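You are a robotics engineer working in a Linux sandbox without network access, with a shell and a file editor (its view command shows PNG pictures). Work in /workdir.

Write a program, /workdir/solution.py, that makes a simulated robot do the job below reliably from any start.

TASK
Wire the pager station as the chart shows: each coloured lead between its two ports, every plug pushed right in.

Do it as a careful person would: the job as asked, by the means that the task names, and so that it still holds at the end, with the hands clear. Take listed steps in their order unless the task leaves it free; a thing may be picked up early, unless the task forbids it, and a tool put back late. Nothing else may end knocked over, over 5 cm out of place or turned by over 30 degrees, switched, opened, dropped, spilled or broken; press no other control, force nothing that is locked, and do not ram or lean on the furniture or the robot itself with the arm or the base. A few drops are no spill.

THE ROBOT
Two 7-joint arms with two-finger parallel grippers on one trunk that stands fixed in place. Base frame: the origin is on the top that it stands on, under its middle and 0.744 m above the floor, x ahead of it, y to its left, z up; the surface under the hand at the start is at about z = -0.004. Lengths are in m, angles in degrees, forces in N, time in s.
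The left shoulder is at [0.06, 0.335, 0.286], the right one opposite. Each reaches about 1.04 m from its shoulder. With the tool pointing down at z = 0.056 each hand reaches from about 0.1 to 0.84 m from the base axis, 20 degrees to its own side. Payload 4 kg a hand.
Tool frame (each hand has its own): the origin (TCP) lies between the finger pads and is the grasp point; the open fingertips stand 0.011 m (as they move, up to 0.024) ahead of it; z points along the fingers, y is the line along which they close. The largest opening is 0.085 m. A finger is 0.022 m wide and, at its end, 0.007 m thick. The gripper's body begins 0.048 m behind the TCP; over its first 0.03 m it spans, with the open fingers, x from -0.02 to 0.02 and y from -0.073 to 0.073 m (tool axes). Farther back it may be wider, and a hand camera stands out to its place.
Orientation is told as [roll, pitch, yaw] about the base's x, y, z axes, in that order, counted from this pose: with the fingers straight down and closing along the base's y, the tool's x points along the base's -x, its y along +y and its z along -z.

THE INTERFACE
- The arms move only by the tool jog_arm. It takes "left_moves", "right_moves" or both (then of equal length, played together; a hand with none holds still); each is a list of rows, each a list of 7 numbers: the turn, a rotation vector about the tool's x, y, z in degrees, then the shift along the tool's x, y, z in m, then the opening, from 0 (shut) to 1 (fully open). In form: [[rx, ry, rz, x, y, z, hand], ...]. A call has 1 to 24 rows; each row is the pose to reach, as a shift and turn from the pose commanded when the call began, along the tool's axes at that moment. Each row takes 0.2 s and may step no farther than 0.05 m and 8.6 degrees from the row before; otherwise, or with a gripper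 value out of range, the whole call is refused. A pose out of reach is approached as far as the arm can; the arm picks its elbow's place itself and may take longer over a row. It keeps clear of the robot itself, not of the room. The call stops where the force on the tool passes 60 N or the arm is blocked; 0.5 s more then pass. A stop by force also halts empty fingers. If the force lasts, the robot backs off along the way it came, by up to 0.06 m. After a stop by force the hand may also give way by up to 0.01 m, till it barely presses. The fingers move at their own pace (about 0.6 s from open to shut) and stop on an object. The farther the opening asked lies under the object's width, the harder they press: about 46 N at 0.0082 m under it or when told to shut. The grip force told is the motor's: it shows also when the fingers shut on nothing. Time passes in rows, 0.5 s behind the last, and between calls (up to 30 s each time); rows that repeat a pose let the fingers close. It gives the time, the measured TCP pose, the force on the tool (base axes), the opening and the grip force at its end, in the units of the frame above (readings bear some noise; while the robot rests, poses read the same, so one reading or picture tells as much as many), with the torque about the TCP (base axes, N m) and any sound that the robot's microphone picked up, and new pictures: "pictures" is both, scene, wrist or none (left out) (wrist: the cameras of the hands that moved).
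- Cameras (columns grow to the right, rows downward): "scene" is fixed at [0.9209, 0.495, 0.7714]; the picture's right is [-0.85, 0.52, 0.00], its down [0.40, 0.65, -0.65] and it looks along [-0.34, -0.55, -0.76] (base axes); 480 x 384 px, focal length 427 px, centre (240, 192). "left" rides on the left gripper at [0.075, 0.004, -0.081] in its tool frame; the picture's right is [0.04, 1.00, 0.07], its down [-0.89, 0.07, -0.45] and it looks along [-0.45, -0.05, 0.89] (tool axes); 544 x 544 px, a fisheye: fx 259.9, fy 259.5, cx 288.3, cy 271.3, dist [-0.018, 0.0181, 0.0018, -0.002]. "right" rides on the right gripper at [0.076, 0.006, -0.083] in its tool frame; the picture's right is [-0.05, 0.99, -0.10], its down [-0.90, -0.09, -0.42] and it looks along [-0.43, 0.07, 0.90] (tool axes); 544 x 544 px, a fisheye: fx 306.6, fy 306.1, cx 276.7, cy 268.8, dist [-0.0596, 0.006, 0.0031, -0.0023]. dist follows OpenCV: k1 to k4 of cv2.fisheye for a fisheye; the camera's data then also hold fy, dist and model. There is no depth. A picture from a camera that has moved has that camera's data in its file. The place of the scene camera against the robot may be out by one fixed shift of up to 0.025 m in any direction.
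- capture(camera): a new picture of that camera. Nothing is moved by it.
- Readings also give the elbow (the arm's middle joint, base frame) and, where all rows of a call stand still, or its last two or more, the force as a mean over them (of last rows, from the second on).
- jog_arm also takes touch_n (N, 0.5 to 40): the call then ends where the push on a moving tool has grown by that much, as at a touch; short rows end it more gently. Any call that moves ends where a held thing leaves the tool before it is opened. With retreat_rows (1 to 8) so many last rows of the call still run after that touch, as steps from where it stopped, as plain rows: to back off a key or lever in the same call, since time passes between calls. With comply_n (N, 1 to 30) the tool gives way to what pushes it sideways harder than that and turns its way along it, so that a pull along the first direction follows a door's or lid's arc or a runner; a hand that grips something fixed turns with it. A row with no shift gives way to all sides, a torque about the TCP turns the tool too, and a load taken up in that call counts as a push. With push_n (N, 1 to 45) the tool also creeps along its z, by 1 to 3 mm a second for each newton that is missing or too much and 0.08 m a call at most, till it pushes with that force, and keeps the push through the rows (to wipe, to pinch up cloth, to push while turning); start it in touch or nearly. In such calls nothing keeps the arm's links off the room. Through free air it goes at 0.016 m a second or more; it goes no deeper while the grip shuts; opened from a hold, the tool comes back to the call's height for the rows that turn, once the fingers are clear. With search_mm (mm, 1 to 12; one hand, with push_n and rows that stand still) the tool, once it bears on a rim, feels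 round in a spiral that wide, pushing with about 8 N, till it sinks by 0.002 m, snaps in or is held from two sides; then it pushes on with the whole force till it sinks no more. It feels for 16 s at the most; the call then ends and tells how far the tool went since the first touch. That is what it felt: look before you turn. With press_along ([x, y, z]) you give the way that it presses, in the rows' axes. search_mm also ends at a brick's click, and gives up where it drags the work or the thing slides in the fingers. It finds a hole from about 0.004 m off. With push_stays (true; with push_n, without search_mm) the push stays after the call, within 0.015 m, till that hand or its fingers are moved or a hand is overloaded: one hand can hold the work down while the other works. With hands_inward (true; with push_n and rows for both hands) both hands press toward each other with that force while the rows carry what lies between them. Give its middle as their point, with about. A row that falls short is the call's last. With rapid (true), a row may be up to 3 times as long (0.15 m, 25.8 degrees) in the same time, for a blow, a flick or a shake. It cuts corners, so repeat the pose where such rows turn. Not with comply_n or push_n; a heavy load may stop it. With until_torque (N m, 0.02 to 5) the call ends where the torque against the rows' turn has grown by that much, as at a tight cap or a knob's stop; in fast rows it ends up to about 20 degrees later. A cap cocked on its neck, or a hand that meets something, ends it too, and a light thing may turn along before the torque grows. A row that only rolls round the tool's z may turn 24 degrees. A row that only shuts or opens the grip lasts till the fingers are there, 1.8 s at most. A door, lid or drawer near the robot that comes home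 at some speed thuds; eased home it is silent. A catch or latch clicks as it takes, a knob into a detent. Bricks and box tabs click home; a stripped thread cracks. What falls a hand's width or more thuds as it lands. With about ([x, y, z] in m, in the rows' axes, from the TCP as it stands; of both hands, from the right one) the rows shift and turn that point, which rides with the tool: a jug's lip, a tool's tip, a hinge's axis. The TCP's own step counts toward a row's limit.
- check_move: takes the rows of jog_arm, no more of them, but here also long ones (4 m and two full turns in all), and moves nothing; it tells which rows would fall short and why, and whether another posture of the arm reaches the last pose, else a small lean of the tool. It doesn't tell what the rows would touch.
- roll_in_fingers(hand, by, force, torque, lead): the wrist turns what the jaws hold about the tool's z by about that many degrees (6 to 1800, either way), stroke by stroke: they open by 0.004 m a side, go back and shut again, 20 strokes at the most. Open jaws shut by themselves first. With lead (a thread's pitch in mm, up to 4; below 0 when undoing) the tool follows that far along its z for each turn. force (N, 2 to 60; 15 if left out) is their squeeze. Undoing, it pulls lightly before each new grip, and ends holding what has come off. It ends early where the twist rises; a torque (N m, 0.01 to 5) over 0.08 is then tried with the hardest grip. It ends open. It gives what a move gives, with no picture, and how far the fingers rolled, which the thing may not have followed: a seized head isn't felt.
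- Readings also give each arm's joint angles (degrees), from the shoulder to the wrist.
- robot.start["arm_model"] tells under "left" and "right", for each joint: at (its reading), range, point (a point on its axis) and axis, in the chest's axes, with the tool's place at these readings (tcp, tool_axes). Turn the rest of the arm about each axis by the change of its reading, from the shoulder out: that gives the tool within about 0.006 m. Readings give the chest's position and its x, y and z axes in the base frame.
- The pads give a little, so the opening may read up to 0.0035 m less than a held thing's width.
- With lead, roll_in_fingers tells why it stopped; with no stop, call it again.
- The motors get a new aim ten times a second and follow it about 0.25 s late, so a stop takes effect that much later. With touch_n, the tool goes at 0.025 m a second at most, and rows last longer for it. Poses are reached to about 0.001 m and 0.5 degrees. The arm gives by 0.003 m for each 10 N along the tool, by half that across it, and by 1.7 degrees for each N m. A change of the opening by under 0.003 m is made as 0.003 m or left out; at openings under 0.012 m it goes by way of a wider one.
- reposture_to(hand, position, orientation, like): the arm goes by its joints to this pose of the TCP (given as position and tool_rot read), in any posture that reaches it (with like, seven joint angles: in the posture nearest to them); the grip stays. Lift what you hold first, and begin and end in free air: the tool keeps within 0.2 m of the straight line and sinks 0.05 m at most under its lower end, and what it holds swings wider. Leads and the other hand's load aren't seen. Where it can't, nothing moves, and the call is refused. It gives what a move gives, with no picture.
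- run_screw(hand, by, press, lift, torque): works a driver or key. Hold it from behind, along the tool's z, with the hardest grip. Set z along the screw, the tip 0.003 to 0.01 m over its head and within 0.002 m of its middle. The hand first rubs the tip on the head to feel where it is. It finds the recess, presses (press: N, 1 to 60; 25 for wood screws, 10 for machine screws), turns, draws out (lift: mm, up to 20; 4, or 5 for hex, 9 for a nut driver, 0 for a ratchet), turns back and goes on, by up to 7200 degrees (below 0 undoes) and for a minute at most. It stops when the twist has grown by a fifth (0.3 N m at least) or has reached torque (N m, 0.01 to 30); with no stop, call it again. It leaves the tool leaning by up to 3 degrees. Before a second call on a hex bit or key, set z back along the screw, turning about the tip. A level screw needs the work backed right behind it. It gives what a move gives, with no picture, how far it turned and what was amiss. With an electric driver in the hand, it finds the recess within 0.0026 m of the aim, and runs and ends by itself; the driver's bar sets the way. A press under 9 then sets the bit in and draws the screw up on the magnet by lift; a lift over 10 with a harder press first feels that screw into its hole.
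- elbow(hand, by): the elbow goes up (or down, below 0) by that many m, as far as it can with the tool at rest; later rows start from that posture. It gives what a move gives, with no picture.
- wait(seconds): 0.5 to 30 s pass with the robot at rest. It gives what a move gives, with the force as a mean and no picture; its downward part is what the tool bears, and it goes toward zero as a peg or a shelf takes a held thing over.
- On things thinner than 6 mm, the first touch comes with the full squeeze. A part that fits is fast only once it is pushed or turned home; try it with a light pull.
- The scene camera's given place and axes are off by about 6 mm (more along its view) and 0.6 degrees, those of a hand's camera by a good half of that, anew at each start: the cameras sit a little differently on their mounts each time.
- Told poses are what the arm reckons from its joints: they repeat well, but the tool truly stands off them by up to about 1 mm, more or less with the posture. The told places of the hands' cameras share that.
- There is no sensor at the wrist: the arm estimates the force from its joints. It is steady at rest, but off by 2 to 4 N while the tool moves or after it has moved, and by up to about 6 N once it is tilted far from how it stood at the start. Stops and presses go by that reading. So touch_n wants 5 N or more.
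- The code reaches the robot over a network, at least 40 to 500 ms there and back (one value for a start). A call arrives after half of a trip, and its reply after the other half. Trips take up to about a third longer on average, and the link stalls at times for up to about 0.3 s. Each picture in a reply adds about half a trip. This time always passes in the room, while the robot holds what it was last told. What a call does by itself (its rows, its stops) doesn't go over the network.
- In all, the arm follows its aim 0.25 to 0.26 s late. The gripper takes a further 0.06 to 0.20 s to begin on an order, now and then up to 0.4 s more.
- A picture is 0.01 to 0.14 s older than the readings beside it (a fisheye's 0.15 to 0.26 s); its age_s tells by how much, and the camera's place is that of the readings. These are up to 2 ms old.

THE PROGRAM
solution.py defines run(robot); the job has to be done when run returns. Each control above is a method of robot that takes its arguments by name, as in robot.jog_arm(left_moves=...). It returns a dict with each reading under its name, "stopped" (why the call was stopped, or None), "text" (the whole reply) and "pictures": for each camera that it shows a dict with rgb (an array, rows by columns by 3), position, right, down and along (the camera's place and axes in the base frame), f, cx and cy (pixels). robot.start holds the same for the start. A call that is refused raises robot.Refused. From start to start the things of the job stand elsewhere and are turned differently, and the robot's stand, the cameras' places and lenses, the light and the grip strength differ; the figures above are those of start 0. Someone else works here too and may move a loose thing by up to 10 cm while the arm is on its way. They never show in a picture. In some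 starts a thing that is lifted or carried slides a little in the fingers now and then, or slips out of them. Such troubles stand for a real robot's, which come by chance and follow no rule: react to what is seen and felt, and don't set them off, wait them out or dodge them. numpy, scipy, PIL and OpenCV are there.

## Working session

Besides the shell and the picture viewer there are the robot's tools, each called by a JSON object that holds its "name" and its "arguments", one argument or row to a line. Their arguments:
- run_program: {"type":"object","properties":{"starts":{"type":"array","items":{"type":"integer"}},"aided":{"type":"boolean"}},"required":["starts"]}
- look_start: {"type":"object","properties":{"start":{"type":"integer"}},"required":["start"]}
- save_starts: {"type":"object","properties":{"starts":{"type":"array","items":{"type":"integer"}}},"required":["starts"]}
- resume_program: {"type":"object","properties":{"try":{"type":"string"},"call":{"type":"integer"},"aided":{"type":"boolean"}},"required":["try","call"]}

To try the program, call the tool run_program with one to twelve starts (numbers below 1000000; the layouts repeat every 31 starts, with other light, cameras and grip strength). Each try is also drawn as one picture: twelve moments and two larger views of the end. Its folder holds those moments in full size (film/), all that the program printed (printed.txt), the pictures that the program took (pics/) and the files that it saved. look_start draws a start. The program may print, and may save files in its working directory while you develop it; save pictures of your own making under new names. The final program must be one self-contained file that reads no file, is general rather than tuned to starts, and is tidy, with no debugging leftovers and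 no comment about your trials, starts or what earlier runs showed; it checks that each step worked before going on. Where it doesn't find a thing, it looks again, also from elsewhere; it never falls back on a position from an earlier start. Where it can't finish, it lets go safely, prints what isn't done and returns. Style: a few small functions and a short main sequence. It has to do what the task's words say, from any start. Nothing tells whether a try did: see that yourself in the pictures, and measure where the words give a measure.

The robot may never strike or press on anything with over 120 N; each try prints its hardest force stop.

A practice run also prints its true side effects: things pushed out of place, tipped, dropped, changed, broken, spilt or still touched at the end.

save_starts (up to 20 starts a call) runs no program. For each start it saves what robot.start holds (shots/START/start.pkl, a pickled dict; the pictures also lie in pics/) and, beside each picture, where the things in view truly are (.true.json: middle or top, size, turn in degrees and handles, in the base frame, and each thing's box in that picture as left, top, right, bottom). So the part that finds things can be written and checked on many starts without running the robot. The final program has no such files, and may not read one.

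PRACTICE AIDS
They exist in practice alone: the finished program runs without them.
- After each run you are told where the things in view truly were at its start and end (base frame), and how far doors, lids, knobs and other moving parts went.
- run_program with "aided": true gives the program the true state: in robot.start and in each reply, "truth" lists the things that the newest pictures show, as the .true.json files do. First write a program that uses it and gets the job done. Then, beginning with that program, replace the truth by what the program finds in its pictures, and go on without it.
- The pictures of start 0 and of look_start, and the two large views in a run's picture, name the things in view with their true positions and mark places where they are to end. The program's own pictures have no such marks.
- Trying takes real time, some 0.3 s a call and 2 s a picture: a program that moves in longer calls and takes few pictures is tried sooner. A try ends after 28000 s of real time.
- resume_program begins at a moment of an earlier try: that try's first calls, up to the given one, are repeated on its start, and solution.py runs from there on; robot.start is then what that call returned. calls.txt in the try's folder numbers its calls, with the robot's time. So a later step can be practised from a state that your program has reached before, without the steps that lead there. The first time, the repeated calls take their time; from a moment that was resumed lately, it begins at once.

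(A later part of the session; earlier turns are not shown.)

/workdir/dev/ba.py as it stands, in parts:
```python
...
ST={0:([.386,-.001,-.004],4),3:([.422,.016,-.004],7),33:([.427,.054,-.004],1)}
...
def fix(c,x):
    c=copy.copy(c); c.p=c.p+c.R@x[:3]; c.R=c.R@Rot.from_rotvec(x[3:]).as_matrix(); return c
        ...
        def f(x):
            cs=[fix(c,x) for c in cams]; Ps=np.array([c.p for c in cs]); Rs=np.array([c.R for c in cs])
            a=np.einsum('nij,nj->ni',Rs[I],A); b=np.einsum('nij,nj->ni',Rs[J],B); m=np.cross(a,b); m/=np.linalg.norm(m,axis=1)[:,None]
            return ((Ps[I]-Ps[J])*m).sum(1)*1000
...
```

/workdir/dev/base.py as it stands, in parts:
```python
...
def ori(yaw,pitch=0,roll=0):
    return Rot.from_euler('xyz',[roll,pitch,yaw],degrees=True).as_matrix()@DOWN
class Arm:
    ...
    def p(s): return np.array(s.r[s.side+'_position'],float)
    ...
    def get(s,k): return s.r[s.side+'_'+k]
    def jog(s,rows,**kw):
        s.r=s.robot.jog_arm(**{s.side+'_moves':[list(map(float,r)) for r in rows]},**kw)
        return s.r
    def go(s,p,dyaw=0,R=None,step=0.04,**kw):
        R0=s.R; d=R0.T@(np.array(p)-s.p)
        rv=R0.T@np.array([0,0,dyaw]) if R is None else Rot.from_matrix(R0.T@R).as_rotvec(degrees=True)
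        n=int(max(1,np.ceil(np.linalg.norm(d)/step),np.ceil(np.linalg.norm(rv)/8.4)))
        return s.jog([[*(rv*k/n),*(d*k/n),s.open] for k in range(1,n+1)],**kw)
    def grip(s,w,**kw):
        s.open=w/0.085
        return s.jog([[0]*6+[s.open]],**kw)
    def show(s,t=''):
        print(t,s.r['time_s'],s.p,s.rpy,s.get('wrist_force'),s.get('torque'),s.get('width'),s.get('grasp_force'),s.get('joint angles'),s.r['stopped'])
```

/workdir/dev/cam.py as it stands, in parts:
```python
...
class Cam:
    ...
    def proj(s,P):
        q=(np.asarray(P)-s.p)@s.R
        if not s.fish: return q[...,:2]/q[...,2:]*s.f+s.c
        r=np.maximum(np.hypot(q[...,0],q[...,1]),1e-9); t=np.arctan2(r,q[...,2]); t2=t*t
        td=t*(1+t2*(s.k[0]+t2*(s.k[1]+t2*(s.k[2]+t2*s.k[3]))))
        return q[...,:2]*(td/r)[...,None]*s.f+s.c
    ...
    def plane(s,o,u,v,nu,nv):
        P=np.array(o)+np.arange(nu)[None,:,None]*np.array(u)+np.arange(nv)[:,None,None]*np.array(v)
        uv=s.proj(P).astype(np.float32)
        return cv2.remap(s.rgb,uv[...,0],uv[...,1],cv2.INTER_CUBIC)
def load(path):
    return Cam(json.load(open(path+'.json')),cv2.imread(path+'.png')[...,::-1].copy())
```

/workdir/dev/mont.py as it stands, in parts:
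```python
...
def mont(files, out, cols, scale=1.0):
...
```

View /workdir/dev/m.png

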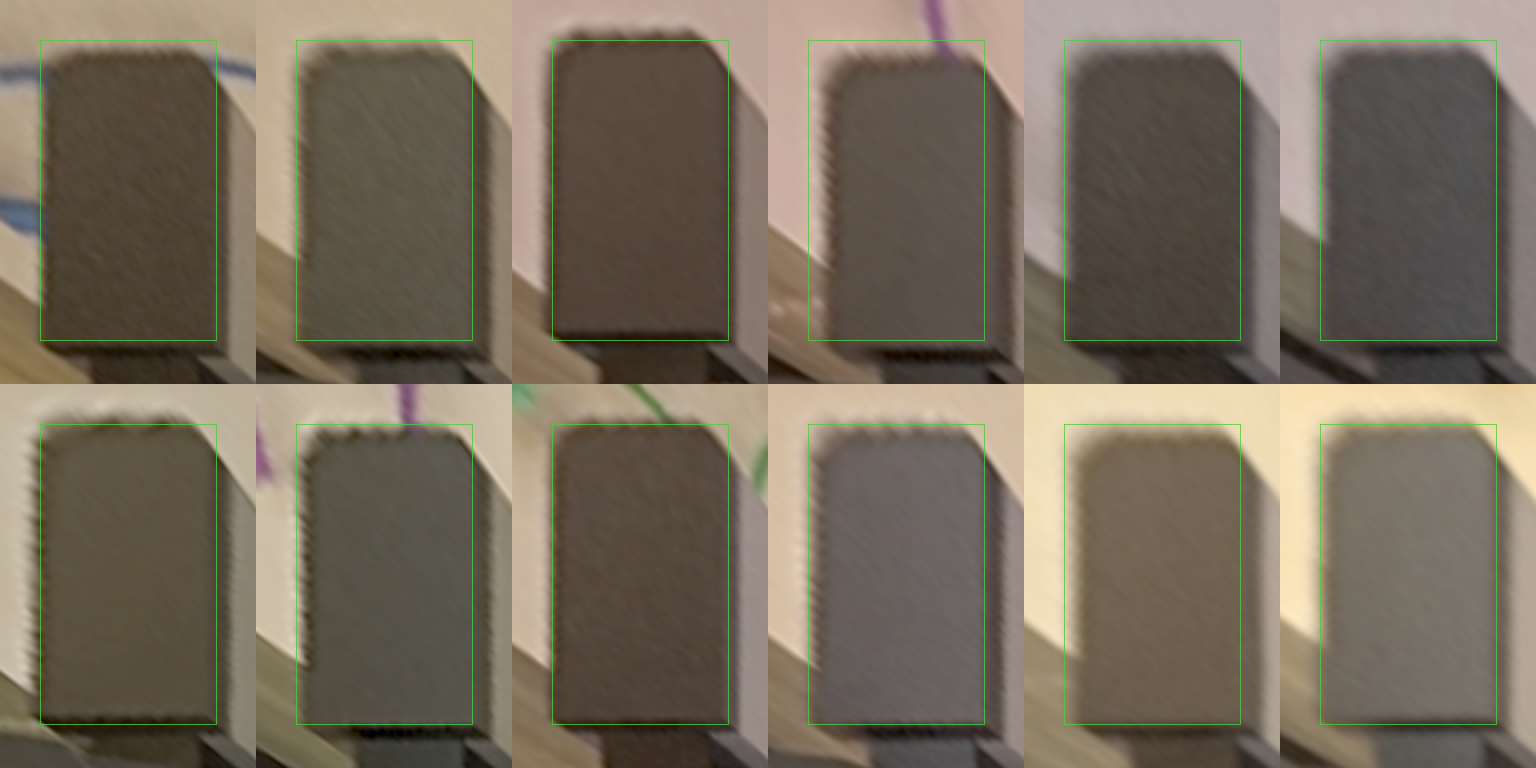

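```bash
cd /workdir; cat > dev/stn.py <<'E'
import sys; sys.path.insert(0,'dev')
from ba import *
X=pickle.load(open('dev/ba.pkl','rb'))
ims=[]
for s,(c0,yaw) in list(ST.items())[:1]:
    c0=np.array(c0); n=np.array([np.cos(np.radians(yaw)),np.sin(np.radians(yaw)),0]); u=np.array([-n[1],n[0],0]); z=np.array([0,0,1.])
    res=0.0004
    for side in ('right','left'):
        cams=[fix(load(f[:-4]),X[s,side]) for f in sorted(glob.glob(f'runs/004_start{s}/pics/*_{side}.png'))[1:]]
        ims.append(cams[0].plane(c0-u*.38-n*.07+z*.062,u*res,n*res,1900,350))
        for k in (3,11,13):
            ims.append(cams[k].plane(c0-u*.38+n*.052+z*.07,u*res,-z*res,1900,180))
im=np.vstack(ims)[...,::-1]; im=(255*(im/255.)**0.7).astype(np.uint8)
cv2.imwrite('dev/m.png',im)
E
python3 dev/stn.py
```

```text
(no output)
```

View /workdir/dev/m.png

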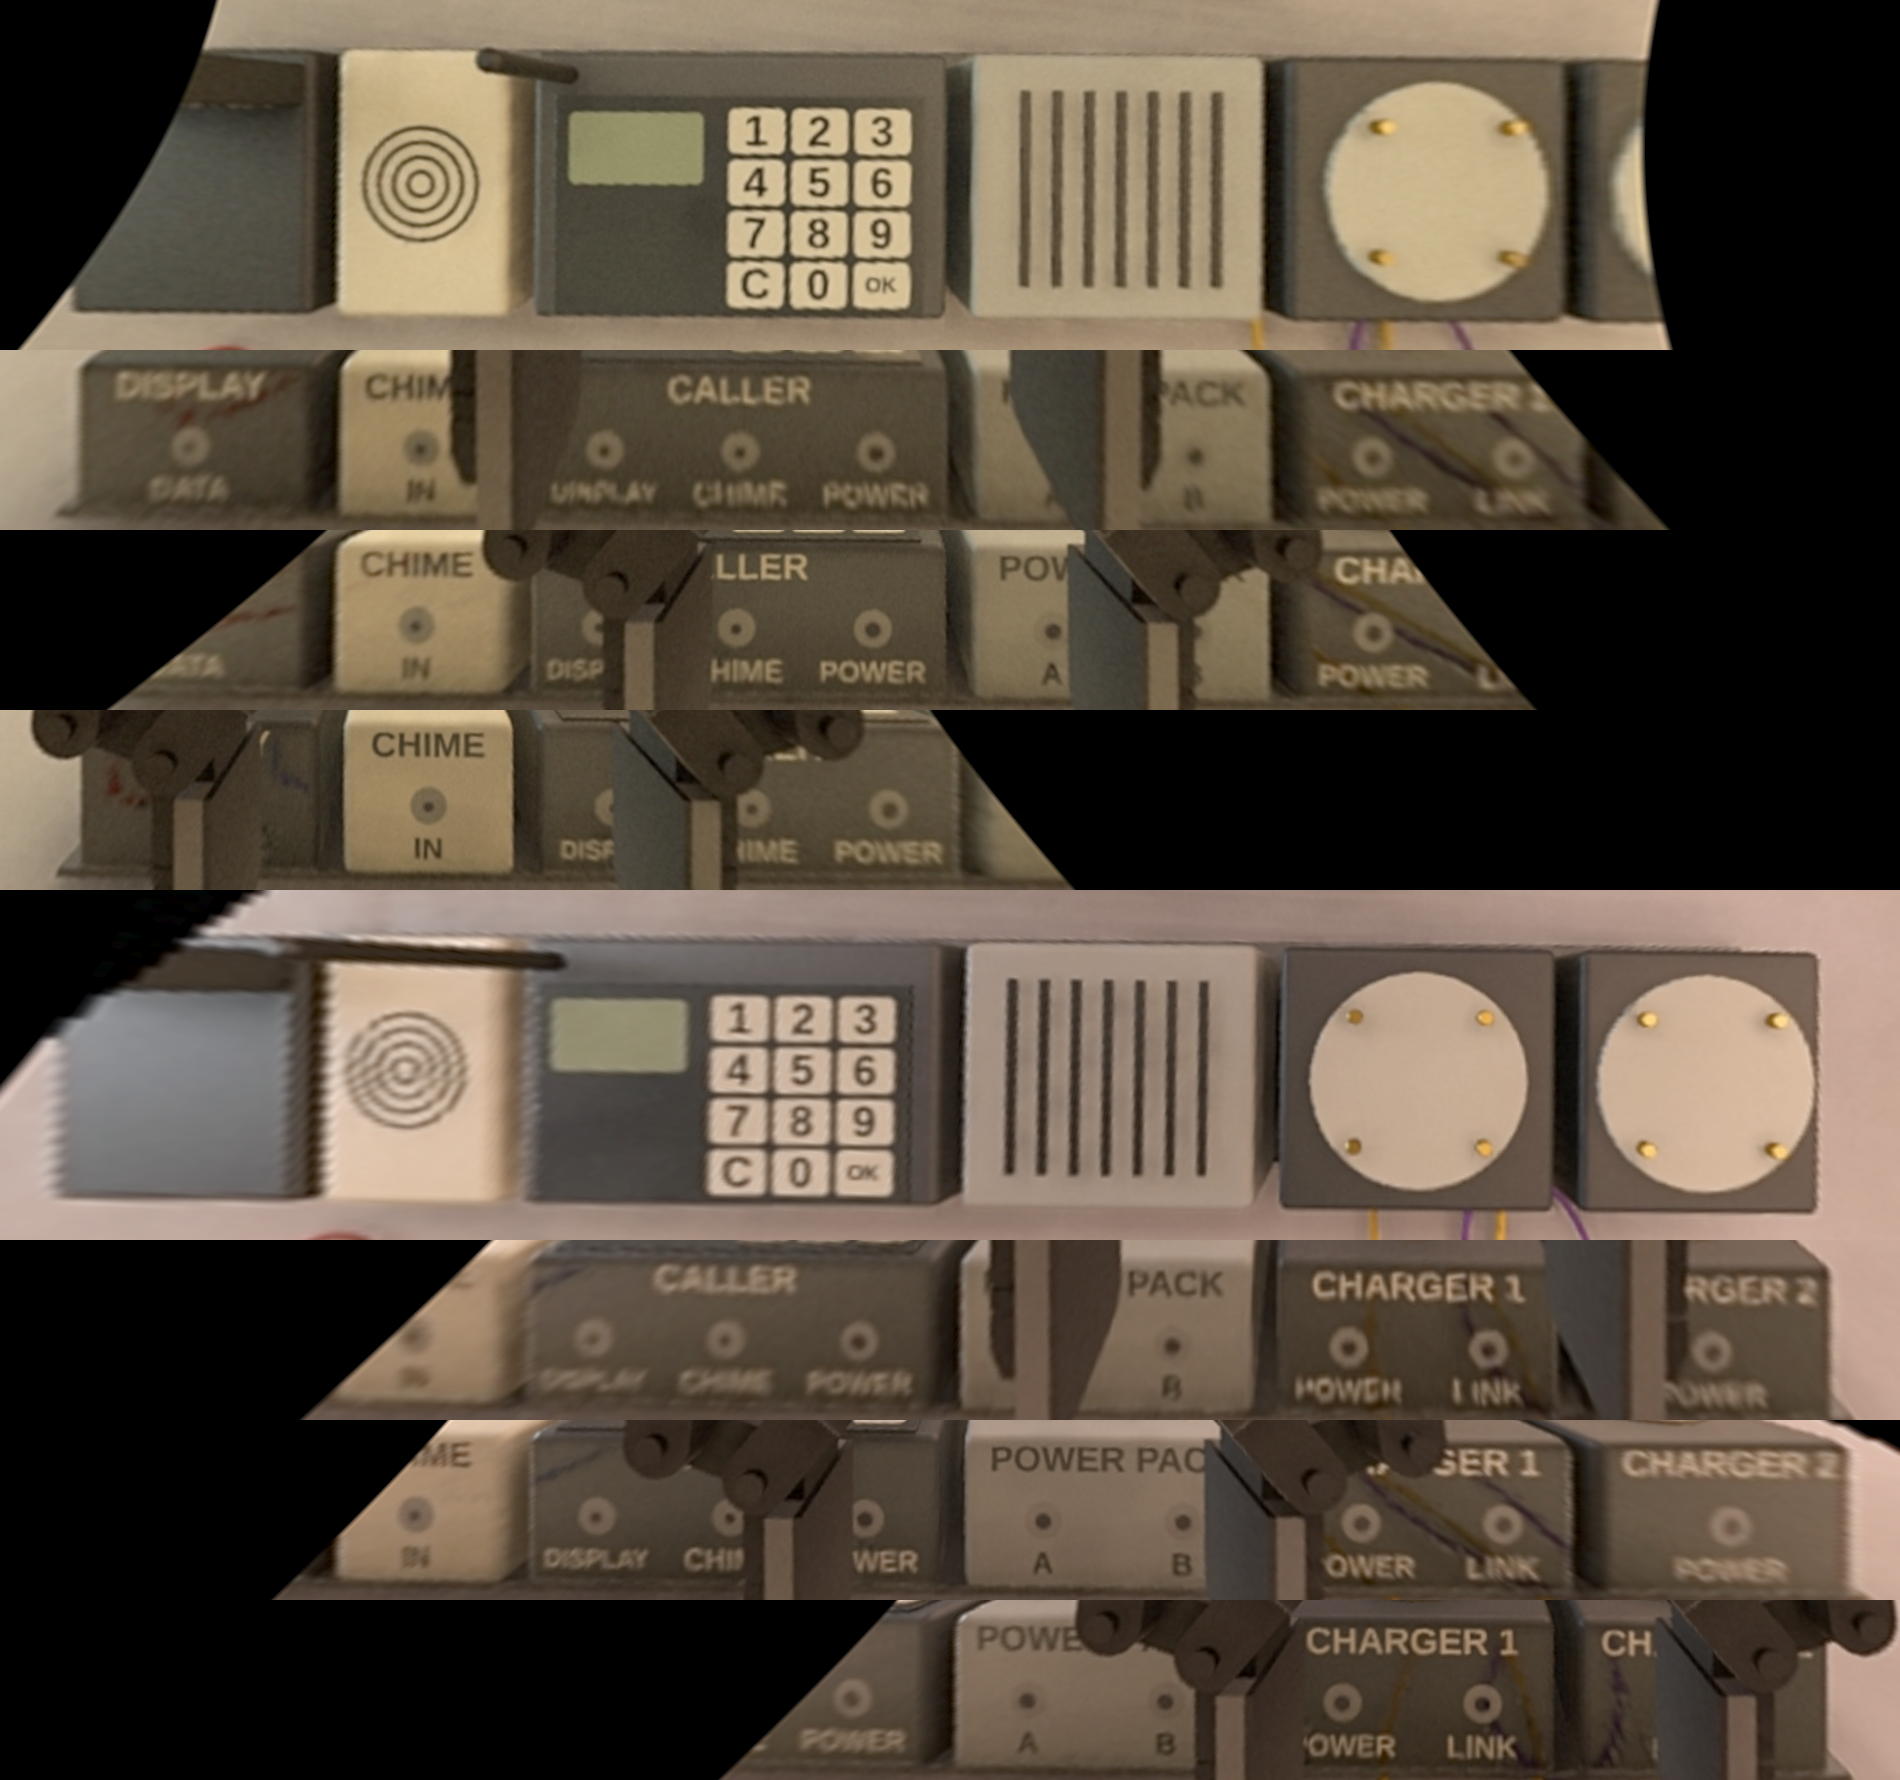

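```bash
cd /workdir; cat > dev/stn2.py <<'E'
import sys; sys.path.insert(0,'dev')
from ba import *
np.set_printoptions(suppress=True,linewidth=200)
X=pickle.load(open('dev/ba.pkl','rb'))
U=np.array([182,416,598,734,870,1040,1176,1350,1486,1700])*0.0004-.38
FACE=[.5,1.7,.5,.5,.5,1.05,1.05,.5,.5,.5]; HOLE=[.002]*4+[.003]*6
SC={0:.714,3:.711,33:.744}
res=0.0003
def tmpl(i):
    a=np.arange(-36,37)*res; r=np.hypot(*np.meshgrid(a,a))
    return cv2.GaussianBlur(np.where(r<HOLE[i],.3,np.where(r<.0075,1,FACE[i])).astype(np.float32),(0,0),2)
for s,(c0,yaw) in ST.items():
    c0=np.array(c0); n=np.array([np.cos(np.radians(yaw)),np.sin(np.radians(yaw)),0]); u=np.array([-n[1],n[0],0]); z=np.array([0,0,1.]); k=SC[s]/.714
    for side in ('right','left'):
        cams=[fix(load(f[:-4]),X[s,side]) for f in sorted(glob.glob(f'runs/004_start{s}/pics/*_{side}.png'))[1:]]
        out=[]
        for i in range(10):
            P=c0+k*(u*U[i]+n*.054+z*.03); rays=[]
            for c in cams[2:]:
                if np.linalg.norm(c.p-P)>.33: continue
                o=P-u*70*res+z*70*res
                g=c.plane(o,u*res,-z*res,141,141).mean(2).astype(np.float32)
                M=cv2.matchTemplate(g,tmpl(i),cv2.TM_CCOEFF_NORMED); _,v,_,(a,b)=cv2.minMaxLoc(M)
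                if v>.65:
                    Q=o+(a+36)*u*res-(b+36)*z*res; d=Q-c.p; rays.append((c.p,d/np.linalg.norm(d)))
            if len(rays)<4: out.append([np.nan]*5); continue
            r=least_squares(lambda x:np.concatenate([np.cross(x-p,d) for p,d in rays])*1000,P,loss='cauchy',f_scale=.3)
            q=r.x-c0; out.append([q@u*1000/k,q@n*1000/k,q[2]*1000/k,len(rays),np.median(abs(r.fun))])
        print(s,side,k); print(np.array(out).T[:3].round(1))
E
python3 dev/stn2.py
```

```text
0 right 1.0
[[-300.3 -208.8 -136.8  -83.9  -31.2   37.8   91.4    nan    nan    nan]
 [  54.9   55.9   56.3   56.8   57.1   57.9   58.4    nan    nan    nan]
 [  34.9   35.    35.    35.1   35.    34.7   34.9    nan    nan    nan]]
0 left 1.0
[[  nan   nan   nan -85.  -32.2  36.9  90.6 158.7 212.4 298. ]
 [  nan   nan   nan  55.7  56.   56.9  57.6  57.8  58.4  59.2]
 [  nan   nan   nan  34.7  34.5  34.1  34.2  34.2  34.2  34.1]]
3 right 0.9957983193277311
[[-313.4 -218.  -142.5  -87.3  -32.3   40.    96.2    nan    nan    nan]
 [  56.9   58.2   58.8   58.9   59.1   59.3   58.9    nan    nan    nan]
 [  34.9   35.5   36.1   36.    35.9   35.1   34.8    nan    nan    nan]]
3 left 0.9957983193277311
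[[  nan   nan   nan -88.  -32.7  39.6  95.8 167.1 222.5   nan]
 [  nan   nan   nan  59.6  59.7  60.6  60.6  60.5  60.2   nan]
 [  nan   nan   nan  35.8  35.5  35.8  35.6  35.9  35.3   nan]]
33 right 1.0420168067226891
[[-298.1 -207.2 -135.5  -82.4  -29.9   39.1   92.9    nan    nan    nan]
 [  58.4   57.8   57.5   57.3   57.1   57.2   56.7    nan    nan    nan]
 [  35.1   34.8   35.1   35.2   35.2   35.2   35.     nan    nan    nan]]
33 left 1.0420168067226891
[[  nan   nan   nan   nan -29.8  39.1  92.8 160.9 214.5 299.7]
 [  nan   nan   nan   nan  56.7  56.4  56.1  55.7  55.5  55. ]
 [  nan   nan   nan   nan  35.2  34.8  34.7  35.2  35.1  34.8]]
```

```bash
cd /workdir; cat >> dev/base.py <<'E'
def print(*a):
    with open('log.txt','a') as f: f.write(' '.join(map(str,a))+'\n')
np.set_printoptions(suppress=True,precision=4,linewidth=200)
def extra(r):
    return [l for l in r['text'].split('\n') if not l.startswith(('left_','right_','chest','time_s','right joints','left joints'))]
E
cat dev/base.py > solution.py; cat >> solution.py <<'E'
def run(robot):
    yaw=4; c=np.array([.386,-.001,-.004])
    n=np.array([np.cos(np.radians(yaw)),np.sin(np.radians(yaw)),0]); u=np.array([-n[1],n[0],0]); z=np.array([0,0,1.])
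    port=c-u*.1368+n*.0563+z*.035
    a=Arm(robot,'right')
    def tr(col='blue'):
        r=robot.capture(camera='scene'); print('   ',[(t['centre'],t['yaw'],t['tilt']) for t in r['truth'] if col+' station plug' in t['name'] or 'pager' in t['name']])
    a.open=0.03/0.085
    a.go([0.696,-0.215,0.04],5); a.go([0.696,-0.215,0.0215],R=ori(5)); a.show(); a.go([0.696,-0.215,0.0215],R=ori(5)); a.show()
    a.grip(0); a.show(); zg=a.p[2]
    a.go(a.p+z*0.06); a.go(port+n*0.05+z*0.03,-181.5)
    R=ori(183.5)
    for du,dz in ((4,0),(3,0),(2,0),(1,0),(0,0),(-2,0),(0,3),(0,2),(0,-2)):
        T=port+n*0.036+u*du*.001; T[2]=zg+0.029+dz*.001
        print('----',du,dz)
        for i in range(3):
            a.go(T,R=R); print('   err',(a.p-T)*1000,a.rpy)
        a.go(T-n*0.024,touch_n=8,pictures='wrist'); q=(a.p-T)*1000; print('touch',q@n,q@u,q[2],a.get('wrist_force'),extra(a.r)); tr()
        if (du,dz)==(0,0):
            a.jog([[0]*7]*8,push_n=30,press_along=[-1,0,0],pictures='wrist'); q=(a.p-T)*1000; print('push',q@n,q@u,q[2],a.get('wrist_force'),extra(a.r)); tr()
            a.go(T,touch_n=6); q=(a.p-T)*1000; print('pull',q@n,q@u,q[2],a.get('wrist_force'),extra(a.r)); tr()
        a.go(T,step=0.005); print(extra(a.r))
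    T=port+n*0.036+u*.003; T[2]=zg+0.031
    a.go(T,R=R)
    a.jog([[0]*7]*8,push_n=30,press_along=[-1,0,0],search_mm=8,pictures='wrist'); q=(a.p-T)*1000; print('search',q@n,q@u,q[2],a.get('wrist_force'),extra(a.r),a.r.keys()); tr()
    a.grip(0.025); a.go(a.p+z*0.08,pictures='both'); tr()
    a.go([0.55,-0.4,0.25])
    a=Arm(robot,'left'); a.open=0.03/0.085
    a.go([0.594,0.199,0.04],3); a.go([0.594,0.199,0.0215],R=ori(3)); a.grip(0,pictures='both'); a.show()
    a.go(a.p+z*0.04,touch_n=8,pictures='both'); a.show()
    for i in range(3):
        a.go(a.p+[0.05,-0.04,0],touch_n=8,pictures='both'); a.show(); tr('yellow')
E
```

```text
(no output)
```

{"name": "run_program", "arguments": {
  "starts": [0],
  "aided": true
}}

```text
start 0: the program ran to its end; ended at 105 s after 81 calls; force stops 0; side effects: ps yellow lead b is still touched; picture: runs/005_start0/film.png
truly, at the start (base frame, m): blue station lead middle [0.585, -0.25, -0.001]; blue station plug middle [0.698, -0.215, 0.001], turned 95.0 degrees; blue station plug middle [0.701, -0.256, 0.001], turned 95.0 degrees; green station lead middle [0.622, -0.086, 0.01]; green station plug middle [0.702, -0.087, 0.001], turned 67.0 degrees; green station plug middle [0.687, -0.122, 0.001], turned -112.0 degrees; red station lead middle [0.583, -0.339, -0.001]; red station plug middle [0.693, -0.304, 0.001], turned 96.0 degrees; red station plug middle [0.697, -0.345, 0.001], turned 96.0 degrees; yellow station lead middle [0.479, 0.211, -0.001]; yellow station plug middle [0.592, 0.239, 0.001], turned -87.0 degrees; yellow station plug middle [0.594, 0.199, 0.001], turned -87.0 degrees; purple station lead middle [0.507, 0.272, 0.0]; purple station plug middle [0.599, 0.342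, 0.001], turned 118.0 degrees; purple station plug middle [0.618, 0.307, 0.001], turned 118.0 degrees; pager station middle [0.386, -0.001, 0.058], turned 94.0 degrees
truly, at the end (base frame, m): blue station lead middle [0.535, -0.12, 0.006]; blue station plug middle [0.419, -0.139, 0.03], turned -95.0 degrees; blue station plug middle [0.632, -0.203, 0.001], turned 43.0 degrees; green station lead middle [0.623, -0.083, 0.01]; green station plug middle [0.702, -0.087, 0.001], turned 67.0 degrees; green station plug middle [0.687, -0.122, 0.001], turned -113.0 degrees; red station lead middle [0.583, -0.339, -0.001]; red station plug middle [0.693, -0.304, 0.001], turned 95.0 degrees; red station plug middle [0.697, -0.345, 0.001], turned 96.0 degrees; yellow station lead middle [0.59, 0.125, 0.01]; yellow station plug middle [0.616, 0.256, 0.001], turned -39.0 degrees; yellow station plug middle [0.744, 0.081, 0.042], turned -86.0 degrees; purple station lead middle [0.547, 0.229, 0.0]; purple station plug middle [0.599, 0.339, 0.001], turned 143.0 degrees; purple station plug middle [0.623, 0.307, 0.001], turned 144.0 degrees; pager station middle [0.36, 0.002, 0.058], turned 86.0 degrees
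```

```bash
cd /workdir; cat $(ls -d runs/*/ | tail -1)log.txt | sed -E 's/([0-9]\.[0-9]{4})[0-9]+/\1/g; s/the force on the tool changed by as much as was asked; the commanded pose now lies on the row.s line, as far along as the tool got/TOUCH/'
```

```text
 3.2 [ 0.6959 -0.2146  0.0223] [ 0.2 -0.2  5.1] [-1.4, -0.8, 0.1] [0.06, -0.14, 0.12] 0.03 0.1 [-10.0, 74.7, -61.0, 56.1, 60.4, 75.8, 146.7] None
 4.1 [ 0.696  -0.2143  0.0212] [ 0.2 -0.2  5.1] [-0.2, 1.5, -0.1] [-0.3, -0.02, 0.12] 0.03 0.0 [-10.0, 74.8, -61.0, 56.1, 60.4, 75.7, 146.7] None
 5.3 [ 0.6962 -0.2148  0.0213] [-0.2  0.1  5.1] [-1.2, 0.6, -1.7] [-0.23, -0.12, 0.16] 0.0112 45.9 [-9.6, 74.9, -60.8, 55.4, 60.3, 76.3, 146.9] None
---- 4 0
   err [ 0.7612 -0.262  -0.6   ] [   0.1   -0.2 -176.6]
   err [-0.1388  0.238   0.2   ] [   0.    -0.2 -176.6]
   err [-0.1388  0.238   0.1   ] [   0.    -0.2 -176.6]
touch -8.2579 0.0140 0.3000 [-0.7, 1.2, -1.2] ["stopped in row 1 (right hand): TOUCH"]
    [([0.477, -0.128, 0.03], -85.0, 90), ([0.649, -0.213, 0.001], 38.0, 90), ([0.386, -0.001, 0.058], 94.0, 0)]
[]
---- 3 0
   err [-0.5086  0.3355 -0.1   ] [   0.1    0.2 -176.6]
   err [ 0.5914 -0.1645  0.1   ] [  -0.3   -0.2 -176.1]
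   err [-0.3086  0.9355 -0.2   ] [   0.4   -0.1 -176.6]
touch -10.8244 -2.7159 -0.0999 [-5.5, -2.7, -1.0] ["stopped in row 1 (right hand): TOUCH"]
    [([0.474, -0.132, 0.03], -87.0, 90), ([0.646, -0.21, 0.001], 37.0, 90), ([0.386, -0.001, 0.058], 94.0, 0)]
[]
---- 2 0
   err [0.1217 0.0331 0.6   ] [  -0.2    0.2 -176.7]
   err [ 0.4217  0.7331 -0.8   ] [   0.3    0.  -176.2]
   err [-0.4783 -0.4669  0.9   ] [  -0.5   -0.1 -176.7]
touch -15.6615 -2.0794 0.2000 [-2.7, -1.8, -0.3] ["stopped in row 1 (right hand): TOUCH"]
    [([0.47, -0.132, 0.03], -87.0, 90), ([0.644, -0.208, 0.001], 37.0, 90), ([0.386, -0.001, 0.058], 94.0, 0)]
[]
---- 1 0
   err [ 1.0519 -0.6693  0.3   ] [   0.1    0.1 -176.4]
   err [-0.7481  0.1307 -0.2   ] [   0.     0.  -176.4]
   err [-0.4481  0.1307  0.    ] [   0.     0.  -176.4]
touch -15.8610 -1.0655 0.4000 [0.0, -1.2, -1.3] ["stopped in row 1 (right hand): TOUCH"]
    [([0.47, -0.132, 0.031], -85.0, 90), ([0.643, -0.208, 0.001], 37.0, 90), ([0.386, -0.001, 0.058], 94.0, 0)]
[]
---- 0 0
   err [-0.0178  0.3282 -0.1   ] [  -0.2    0.  -176.5]
   err [-0.2178  0.0282 -0.3   ] [  -0.2    0.  -176.5]
   err [-0.1178 -0.0718  0.4   ] [   0.1    0.4 -176.5]
touch -15.3483 0.0991 0.3000 [-5.1, 0.3, -0.3] ["stopped in row 1 (right hand): TOUCH"]
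    [([0.47, -0.132, 0.031], -85.0, 90), ([0.642, -0.208, 0.001], 37.0, 90), ([0.386, -0.001, 0.058], 94.0, 0)]
push -37.8381 -1.8367 0.9000 [13.5, -0.4, -5.7] ['heard: snap']
    [([0.448, -0.136, 0.031], -79.0, 89), ([0.639, -0.205, 0.001], 38.0, 90), ([0.376, -0.001, 0.058], 91.0, 0)]
pull -37.4112 -1.4656 0.1000 [-1.2, -2.7, -0.1] ["stopped in row 1 (right hand): TOUCH"]
    [([0.448, -0.135, 0.03], -86.0, 90), ([0.639, -0.205, 0.001], 38.0, 90), ([0.376, -0.001, 0.058], 91.0, 0)]
[]
---- -2 0
   err [14.3426  3.6234  3.2   ] [  -1.     1.7 -177.1]
   err [ 0.5426 -0.6766  0.4   ] [   0.4    0.1 -176.2]
   err [ 0.3426 -0.1766  0.4   ] [  -0.1    0.5 -176.7]
touch 0.0232 -0.2789 0.2000 [-0.3, 0.1, -1.3] ["stopped in row 1 (right hand): TOUCH"]
    [([0.479, -0.134, 0.033], -87.0, 90), ([0.639, -0.205, 0.001], 38.0, 90), ([0.387, -0.001, 0.058], 94.0, 0)]
[]
---- 0 3
   err [ 0.0822 -0.9718 -0.3   ] [   0.    -0.1 -176.5]
   err [-0.0178  0.7282  0.1   ] [   0.    -0.1 -176.5]
   err [-0.0178  0.7282  0.    ] [   0.    -0.1 -176.5]
touch -0.0876 0.4354 0.3000 [0.5, -0.2, -1.7] ["stopped in row 1 (right hand): TOUCH"]
    [([0.478, -0.131, 0.036], -87.0, 90), ([0.639, -0.205, 0.001], 38.0, 90), ([0.387, -0.001, 0.058], 94.0, 0)]
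[]
---- 0 2
   err [-0.0178 -0.2718 -0.7   ] [   0.2    0.1 -176.7]
   err [0.2822 0.3282 0.    ] [  -0.1   -0.3 -176.2]
   err [ 0.1822  0.0282 -0.1   ] [   0.    -0.3 -176.7]
touch -0.4706 -0.7407 0.5000 [-0.7, -0.1, -1.2] ["stopped in row 1 (right hand): TOUCH"]
    [([0.478, -0.132, 0.036], -87.0, 90), ([0.639, -0.205, 0.001], 38.0, 90), ([0.387, -0.001, 0.058], 94.0, 0)]
[]
---- 0 -2
   err [-0.1178  0.2282 -0.1   ] [  -0.4   -0.1 -176.2]
   err [-0.3178 -0.3718  0.6   ] [   0.4   -0.1 -176.7]
   err [ 0.1822  0.5282 -1.    ] [  -0.1    0.2 -176.7]
touch -7.6021 -0.9437 -1.0999 [-4.7, -0.7, 0.2] ["stopped in row 1 (right hand): TOUCH"]
    [([0.471, -0.133, 0.03], -88.0, 90), ([0.639, -0.205, 0.001], 38.0, 90), ([0.387, -0.001, 0.058], 94.0, 0)]
[]
search -66.4082 -4.8438 -5.4999 [-3.3, 0.2, 0.5] ['the right tool went since the first touch: [-0.0654, -0.0095, -0.0065]', 'heard: snap', 'stopped in row 8 (right hand): it sank and bears again, or is held from two sides; the commanded pose is now the measured one'] dict_keys(['stopped', 'text', 'time_s', 'left_position', 'left_tool_rot', 'left_wrist_force', 'left_mean force', 'left_torque', 'left_width', 'left_grasp_force', 'left_joint angles', 'left_elbow', 'right_position', 'right_tool_rot', 'right_wrist_force', 'right_mean force', 'right_torque', 'right_width', 'right_grasp_force', 'right_joint angles', 'right_elbow', "right joints allow a turn about the tool's z of", 'the right tool went since the first touch', 'chest position', 'chest axes', 'heard', 'stopped in row 8 (right hand)', 'truth', 'pictures'])
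    [([0.417, -0.137, 0.03], -95.0, 91), ([0.633, -0.203, 0.001], 43.0, 90), ([0.357, 0.003, 0.058], 86.0, 0)]
    [([0.417, -0.137, 0.03], -94.0, 91), ([0.633, -0.203, 0.001], 43.0, 90), ([0.357, 0.003, 0.058], 86.0, 0)]
 92.0 [0.5939 0.1988 0.0212] [0.1 0.3 3.2] [-1.7, 0.0, 1.4] [-0.03, -0.16, -0.06] 0.0108 45.7 [0.1, 54.1, -24.8, 82.7, 26.6, 49.4, 143.4] None
 94.3 [0.5916 0.1991 0.0594] [0.1 0.6 3.3] [-4.5, -0.5, -4.3] [-0.16, 0.02, -0.02] 0.0108 46.4 [-0.2, 50.5, -25.3, 81.8, 24.0, 53.7, 145.2] None
 97.6 [0.6381 0.1609 0.0576] [0.5 1.  3.1] [-10.0, 3.6, -3.0] [-0.18, 0.03, -0.13] 0.0108 46.0 [4.8, 57.0, -25.0, 66.9, 23.8, 62.1, 145.8] None
    [([0.592, 0.239, 0.001], -86.0, 90), ([0.637, 0.162, 0.037], -89.0, 89), ([0.359, 0.003, 0.058], 86.0, 0)]
 101.3 [0.6934 0.1193 0.0614] [0.2 0.1 3.2] [-1.4, 0.4, -0.4] [-0.16, -0.27, 0.15] 0.0108 45.9 [10.2, 64.9, -24.7, 46.9, 23.6, 72.1, 147.9] None
    [([0.605, 0.25, 0.001], -64.0, 90), ([0.693, 0.12, 0.041], -86.0, 90), ([0.36, 0.002, 0.058], 86.0, 0)]
 104.8 [0.7441 0.0797 0.0621] [0.2 0.1 3.2] [-0.6, 0.9, -0.3] [-0.16, -0.12, 0.07] 0.0108 45.3 [19.4, 82.0, -23.3, 4.3, 23.2, 94.2, 155.8] None
    [([0.616, 0.256, 0.001], -39.0, 90), ([0.744, 0.081, 0.042], -86.0, 90), ([0.36, 0.002, 0.058], 86.0, 0)]
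```

```bash
cd /workdir; cat dev/base.py > solution.py; cat >> solution.py <<'E'
U=np.array([-299.5,-208,-136.1,-83.3,-30.6,38.5,92.2,160.3,214,299.4])/1000
def run(robot):
    T0=robot.start['truth']
    st=[t for t in T0 if t['name']=='pager station'][0]; print(st)
    z=np.array([0,0,1.])
    def tr(col):
        r=robot.capture(camera='scene'); return r['truth']
    for side,col,pi,sg in (('right','blue',0,-1),('left','yellow',6,1),('left','purple',9,1)):
        T0=tr(col); st=([t for t in T0 if t['name']=='pager station']+[st])[0]
        yaw=st['yaw']-90; c=np.array(st['centre']); c[2]=st['foot_top_z'][0]; k=st['size'][0]/.714
        n=np.array([np.cos(np.radians(yaw)),np.sin(np.radians(yaw)),0]); u=np.array([-n[1],n[0],0])
        port=c+k*(u*U[pi]+n*.057+z*.035)
        a=Arm(robot,side); a.r=robot.wait(seconds=.5)
        pl=[t for t in T0 if t['name']==col+' station plug'][0]; py=pl['yaw']%180-90; d=np.array([np.cos(np.radians(py)),np.sin(np.radians(py)),0])
        g=np.array(pl['centre'])-d*0.002; g[2]=c[2]+0.0255
        a.open=0.03/0.085
        a.go(g+z*.1,R=ori(py));a.go(g+z*.02,R=ori(py)); a.go(g,R=ori(py)); a.grip(0); zg=a.p[2]
        a.go(a.p+z*0.06); a.go(port+n*0.05+z*0.03,sg*180+yaw-py)
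        T=port+n*0.036; T[2]=zg+0.029*k; R=ori(180+yaw)
        a.go(T,R=R); a.go(T,R=R); print('-----',col,a.get('wrist_force'),a.get('grasp_force'))
        a.jog([[0,0,0,-.006,0,0,0]]); tot=6
        for i in range(22):
            a.jog([[0,0,0,-.002,0,0,0]]*3); tot+=2; q=(a.p-T)*1000
            print(tot,'%.1f %.1f %.1f'%(q@n,q@u,q[2]),a.get('mean force'),a.rpy,extra(a.r))
            if a.r.get('heard'): break
        print([(t['centre'],t['yaw'],t['tilt']) for t in tr(col) if col+' station plug' in t['name'] or 'pager' in t['name']])
        a.grip(0.025); a.go(a.p+z*0.08,pictures='both'); a.go([0.5,sg*0.5,0.25],-sg*180)
E
```

```text
(no output)
```

{"name": "run_program", "arguments": {
  "starts": [3],
  "aided": true
}}

```text
start 3: the program ran to its end; ended at 141 s after 100 calls; force stops 0; side effects: none; picture: runs/006_start3/film.png
truly, at the start (base frame, m): blue station lead middle [0.624, -0.251, -0.001]; blue station plug middle [0.737, -0.222, 0.002], turned 94.0 degrees; blue station plug middle [0.74, -0.263, 0.002], turned 94.0 degrees; green station lead middle [0.603, -0.081, 0.0]; green station plug middle [0.711, -0.037, 0.001], turned -75.0 degrees; green station plug middle [0.721, -0.075, 0.001], turned -75.0 degrees; red station lead middle [0.688, -0.339, 0.002]; red station plug middle [0.728, -0.302, 0.002], turned 94.0 degrees; red station plug middle [0.729, -0.342, 0.002], turned 91.0 degrees; yellow station lead middle [0.573, 0.171, 0.0]; yellow station plug middle [0.685, 0.201, 0.001], turned 94.0 degrees; yellow station plug middle [0.688, 0.161, 0.001], turned 94.0 degrees; purple station lead middle [0.557, 0.242, 0.0]; purple station plug middle [0.636, 0.326, 0.002], turned 126.0 degrees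; purple station plug middle [0.66, 0.294, 0.002], turned 125.0 degrees; pager station middle [0.423, 0.016, 0.058], turned 97.0 degrees
truly, at the end (base frame, m): blue station lead middle [0.62, -0.226, 0.007]; blue station plug middle [0.511, -0.273, 0.031], turned -76.0 degrees; blue station plug middle [0.732, -0.271, 0.001], turned 69.0 degrees; green station lead middle [0.603, -0.081, 0.0]; green station plug middle [0.711, -0.037, 0.001], turned -75.0 degrees; green station plug middle [0.721, -0.075, 0.001], turned -75.0 degrees; red station lead middle [0.688, -0.339, 0.002]; red station plug middle [0.728, -0.302, 0.002], turned 94.0 degrees; red station plug middle [0.729, -0.342, 0.002], turned 91.0 degrees; yellow station lead middle [0.513, 0.146, 0.005]; yellow station plug middle [0.463, 0.113, 0.031], turned -84.0 degrees; yellow station plug middle [0.646, 0.154, 0.001], turned 89.0 degrees; purple station lead middle [0.524, 0.237, 0.009]; purple station plug middle [0.44, 0.317, 0.031], turned 89.0 degrees; purple station plug middle [0.644, 0.288, 0.001], turned -56.0 degrees
```

```bash
cd /workdir; cat $(ls -d runs/*/ | tail -1)log.txt | tr -s ' '
```

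```text
{'name': 'pager station', 'centre': [0.423, 0.016, 0.058], 'size': [0.711, 0.113, 0.123], 'yaw': 97.0, 'tilt': 0, 'foot_top_z': [-0.004, 0.119]}
----- blue [0.1, 0.2, 0.9] 59.0
8 -8.3 0.3 -1.0 [2.19, -0.28, -0.79] [ -0.1 -0.3 -172.9] []
10 -9.8 0.0 -1.2 [0.04, -0.13, -1.58] [ -0.1 -0.3 -172.9] []
12 -11.7 0.4 0.0 [2.35, 1.71, -0.26] [ -0.1 -0.2 -172.9] []
14 -12.7 0.2 0.1 [4.65, 2.15, 0.63] [ -0.2 -0.1 -172.9] []
16 -13.6 0.4 0.2 [7.08, 1.88, 0.09] [ -0.1 0.1 -172.9] []
18 -14.0 0.4 0.3 [8.78, 1.95, -0.68] [ -0.1 0.4 -172.9] []
20 -16.8 0.4 0.1 [9.08, 3.47, -1.46] [ -0.2 0.3 -172.9] []
22 -17.5 0.4 0.4 [11.36, 3.49, -1.91] [ -0.1 0.5 -172.9] []
24 -17.6 0.4 0.5 [13.67, 2.61, -3.19] [ -0.1 0.9 -172.9] []
26 -18.0 0.4 0.8 [14.54, 3.0, -3.69] [ -0.1 1.1 -172.9] []
28 -19.6 0.2 0.8 [16.48, 3.8, -4.47] [ -0.1 1.2 -172.9] []
30 -21.8 -0.0 0.5 [15.83, 1.69, -4.93] [ -0.1 1.2 -172.9] []
32 -23.5 -0.0 0.6 [16.79, 2.46, -4.72] [ -0.1 1.2 -172.9] []
34 -26.0 -0.6 0.8 [17.14, 2.27, -5.39] [ 0. 1.2 -172.9] []
36 -27.6 -0.4 0.7 [17.1, 1.51, -3.74] [ 0. 1.2 -172.9] []
38 -29.6 -0.9 1.0 [17.16, 1.08, -4.57] [ 0. 1.2 -172.9] []
40 -33.5 -1.2 0.8 [14.1, 0.22, -3.37] [ 0. 0.8 -172.9] []
42 -35.4 -1.4 0.6 [12.54, 0.23, -3.65] [ 0. 0.9 -172.9] []
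44 -36.7 -1.5 0.9 [15.29, 0.64, -4.16] [ 0.1 0.9 -172.9] []
46 -39.2 -1.7 0.6 [12.5, -0.13, -3.71] [ 0. 0.9 -172.9] []
48 -41.9 -2.1 0.6 [12.88, -0.15, -3.13] [ 0.1 0.8 -173. ] []
50 -43.3 -1.9 0.7 [13.97, -0.23, -3.36] [ 0.1 0.8 -173. ] []
[([0.508, -0.277, 0.031], -76.0, 89), ([0.732, -0.271, 0.001], 69.0, 90), ([0.413, 0.014, 0.058], 94.0, 0)]
----- yellow [0.3, -0.2, 1.0] 58.2
8 -7.7 -0.6 -0.7 [0.65, 0.37, 1.27] [ 0.5 0.2 -176. ] []
10 -9.7 -0.6 -0.5 [2.11, 0.4, 0.53] [ 0.5 0.2 -176. ] []
12 -11.4 -0.5 -0.9 [2.33, 0.87, 0.87] [ 0.4 0.2 -176. ] []
14 -12.8 -0.3 -0.8 [3.9, 0.18, 0.64] [ 0.2 0. -175.9] []
16 -13.0 -0.2 -0.6 [5.49, -0.36, -0.11] [ 0.3 0.2 -175.9] []
18 -14.2 0.4 0.2 [7.4, -0.22, 0.04] [ 0.3 0.3 -175.8] []
20 -14.7 0.4 0.3 [10.31, 1.26, -0.2] [ 0.3 0.6 -175.8] []
22 -15.2 0.4 0.4 [12.2, 1.4, -0.95] [ 0.3 0.8 -175.7] []
24 -15.6 0.6 0.8 [13.99, 1.47, -1.23] [ 0.4 1. -175.7] []
26 -16.6 0.3 1.0 [15.3, 2.41, -1.77] [ 0.4 1.2 -175.7] []
28 -19.8 0.4 0.5 [15.57, 1.24, -2.51] [ 0.4 1.1 -175.7] ['heard: snap']
[([0.478, 0.111, 0.031], -83.0, 89), ([0.663, 0.157, 0.001], 91.0, 90), ([0.413, 0.014, 0.058], 94.0, 0)]
----- purple [2.4, 0.9, 0.5] 58.2
8 -8.1 -0.1 -0.3 [3.3, 0.93, 1.3] [ 0.2 0. -176.3] []
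10 -10.4 -0.2 -0.4 [2.24, 0.34, 1.41] [ 0.2 0. -176.3] []
12 -11.4 -0.8 -0.3 [2.71, -0.58, 1.09] [ 0.2 0. -176.3] []
14 -13.5 -0.5 -0.6 [3.49, -0.66, 0.5] [ -0.1 -0.4 -176.2] []
16 -14.3 -0.1 -0.2 [5.64, -0.17, -0.62] [ -0.1 -0.1 -176.2] []
18 -15.2 -0.2 0.1 [7.5, 1.11, -1.38] [ -0.1 0.2 -176.2] []
20 -15.3 -0.2 0.2 [9.91, 0.4, -3.02] [ 0. 0.5 -176.2] []
22 -15.4 -0.2 0.3 [12.33, 0.41, -4.16] [ 0. 0.8 -176.2] []
24 -18.1 0.3 0.0 [12.16, 0.27, -3.9] [ -0.1 0.8 -176.2] []
26 -19.9 0.4 0.0 [12.13, 0.11, -3.96] [ -0.1 0.8 -176.2] []
28 -22.5 0.5 0.3 [12.95, 2.09, -3.09] [ -0.1 0.7 -176.2] []
30 -23.1 0.6 0.2 [14.45, 1.35, -4.38] [ -0.1 0.9 -176.2] []
32 -25.8 0.7 0.4 [13.5, 1.55, -4.51] [ -0.1 0.8 -176.2] []
34 -27.5 1.0 0.4 [12.59, 1.91, -3.29] [ -0.2 0.8 -176.2] []
36 -29.5 1.4 0.1 [12.23, 2.38, -2.78] [ -0.2 0.8 -176.2] []
38 -31.2 1.4 0.5 [11.8, 3.27, -3.67] [ -0.2 0.9 -176.2] []
40 -33.6 1.6 0.3 [12.7, 4.45, -3.59] [ -0.2 0.9 -176.2] []
42 -36.0 1.8 0.3 [12.82, 3.92, -3.99] [ -0.2 0.8 -176.2] []
44 -36.9 1.7 0.4 [13.64, 4.15, -4.29] [ -0.3 0.8 -176.2] []
46 -39.5 1.7 0.5 [13.21, 4.33, -3.5] [ -0.2 0.8 -176.2] []
48 -41.1 2.0 0.4 [13.86, 4.58, -3.64] [ -0.3 0.8 -176.2] []
50 -43.2 2.2 0.4 [13.03, 4.6, -2.43] [ -0.3 0.7 -176.2] []
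[([0.44, 0.317, 0.031], 89.0, 88), ([0.644, 0.288, 0.001], -56.0, 90), ([0.403, 0.013, 0.058], 97.0, 0)]
```

```bash
cd /workdir; cat > dev/col.py <<'E'
import sys; sys.path.insert(0,'dev')
from cam import *; from mont import mont
import os,pickle
S=sorted(map(int,os.listdir('shots')))
D={};W=[]; ims=[]
for s in S:
    d=pickle.load(open(f'shots/{s}/start.pkl','rb'))
    for side in ('left','right'):
        c=Cam(d['pictures'][side]); T=json.load(open(f'shots/{s}/pics/000_{side}.true.json'))['things']
        for t in T:
            if 'plug' not in t['name']: continue
            P=np.array(t['centre'])
            if abs(P[1]-c.p[1])>.25: continue
            im=c.plane(P-[.03,.03,0],(.001,0,0),(0,.001,0),61,61).astype(float)
            px=im.reshape(-1,3); w=np.median(px[px.sum(1)>=np.percentile(px.sum(1),60)],0)
            L=np.log((im[24:37,24:37]+8)/(w+8)).reshape(-1,3)
            a=L[:,0]-(L[:,1]+L[:,2])/2; b=(L[:,1]-L[:,2])*.866; m=np.hypot(a,b); k=np.argsort(m)[-40:]
            if m[k].mean()>.25: D.setdefault(t['name'].split()[0],[]).append((np.degrees(np.arctan2(b[k].mean(),a[k].mean())),m[k].mean(),L[k].max(1).mean())); W.append(w)
    if s<31:
        c=Cam(d['pictures']['scene']); uv=c.proj(np.array([.2,0,.15])); k=0.3/np.linalg.norm(c.p-[.2,0,.15])*c.f[0]
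        ims.append(cv2.warpAffine(c.rgb[...,::-1],np.array([[k/150,0,uv[0]-k],[0,k/150,uv[1]-k*.6]]),(300,200),flags=cv2.WARP_INVERSE_MAP|cv2.INTER_CUBIC))
for k,v in D.items(): print(k,len(v),np.percentile(v,[0,5,50,95,100],axis=0).T.round(2).tolist())
print(np.percentile(W,[0,5,50,95,100],axis=0).T)
mont(ims,'dev/m.png',6)
E
python3 dev/col.py
```

```text
yellow 68 [[45.04, 48.58, 54.44, 57.41, 58.29], [0.85, 0.98, 1.42, 2.38, 2.81], [-0.07, -0.05, 0.08, 0.25, 0.28]]
purple 62 [[-99.5, -98.22, -91.87, -82.43, -81.22], [0.48, 0.55, 0.68, 0.82, 0.88], [-0.49, -0.32, -0.1, 0.13, 0.18]]
blue 69 [[-153.25, -151.35, -145.42, -140.96, -139.93], [0.83, 0.88, 1.01, 1.21, 1.33], [-0.31, -0.23, 0.02, 0.32, 0.45]]
red 66 [[-20.53, -16.0, 4.43, 24.22, 25.71], [0.66, 0.85, 1.11, 1.69, 1.9], [-0.33, -0.31, -0.15, 0.05, 0.14]]
green 67 [[-149.86, 119.87, 140.82, 154.16, 158.03], [0.3, 0.43, 0.71, 0.89, 0.96], [-0.77, -0.52, -0.26, -0.06, 0.0]]
[[134.    148.    182.    231.45  255.   ]
 [112.    122.55  153.    193.45  225.   ]
 [ 76.     91.55  123.5   163.725 192.   ]]
```

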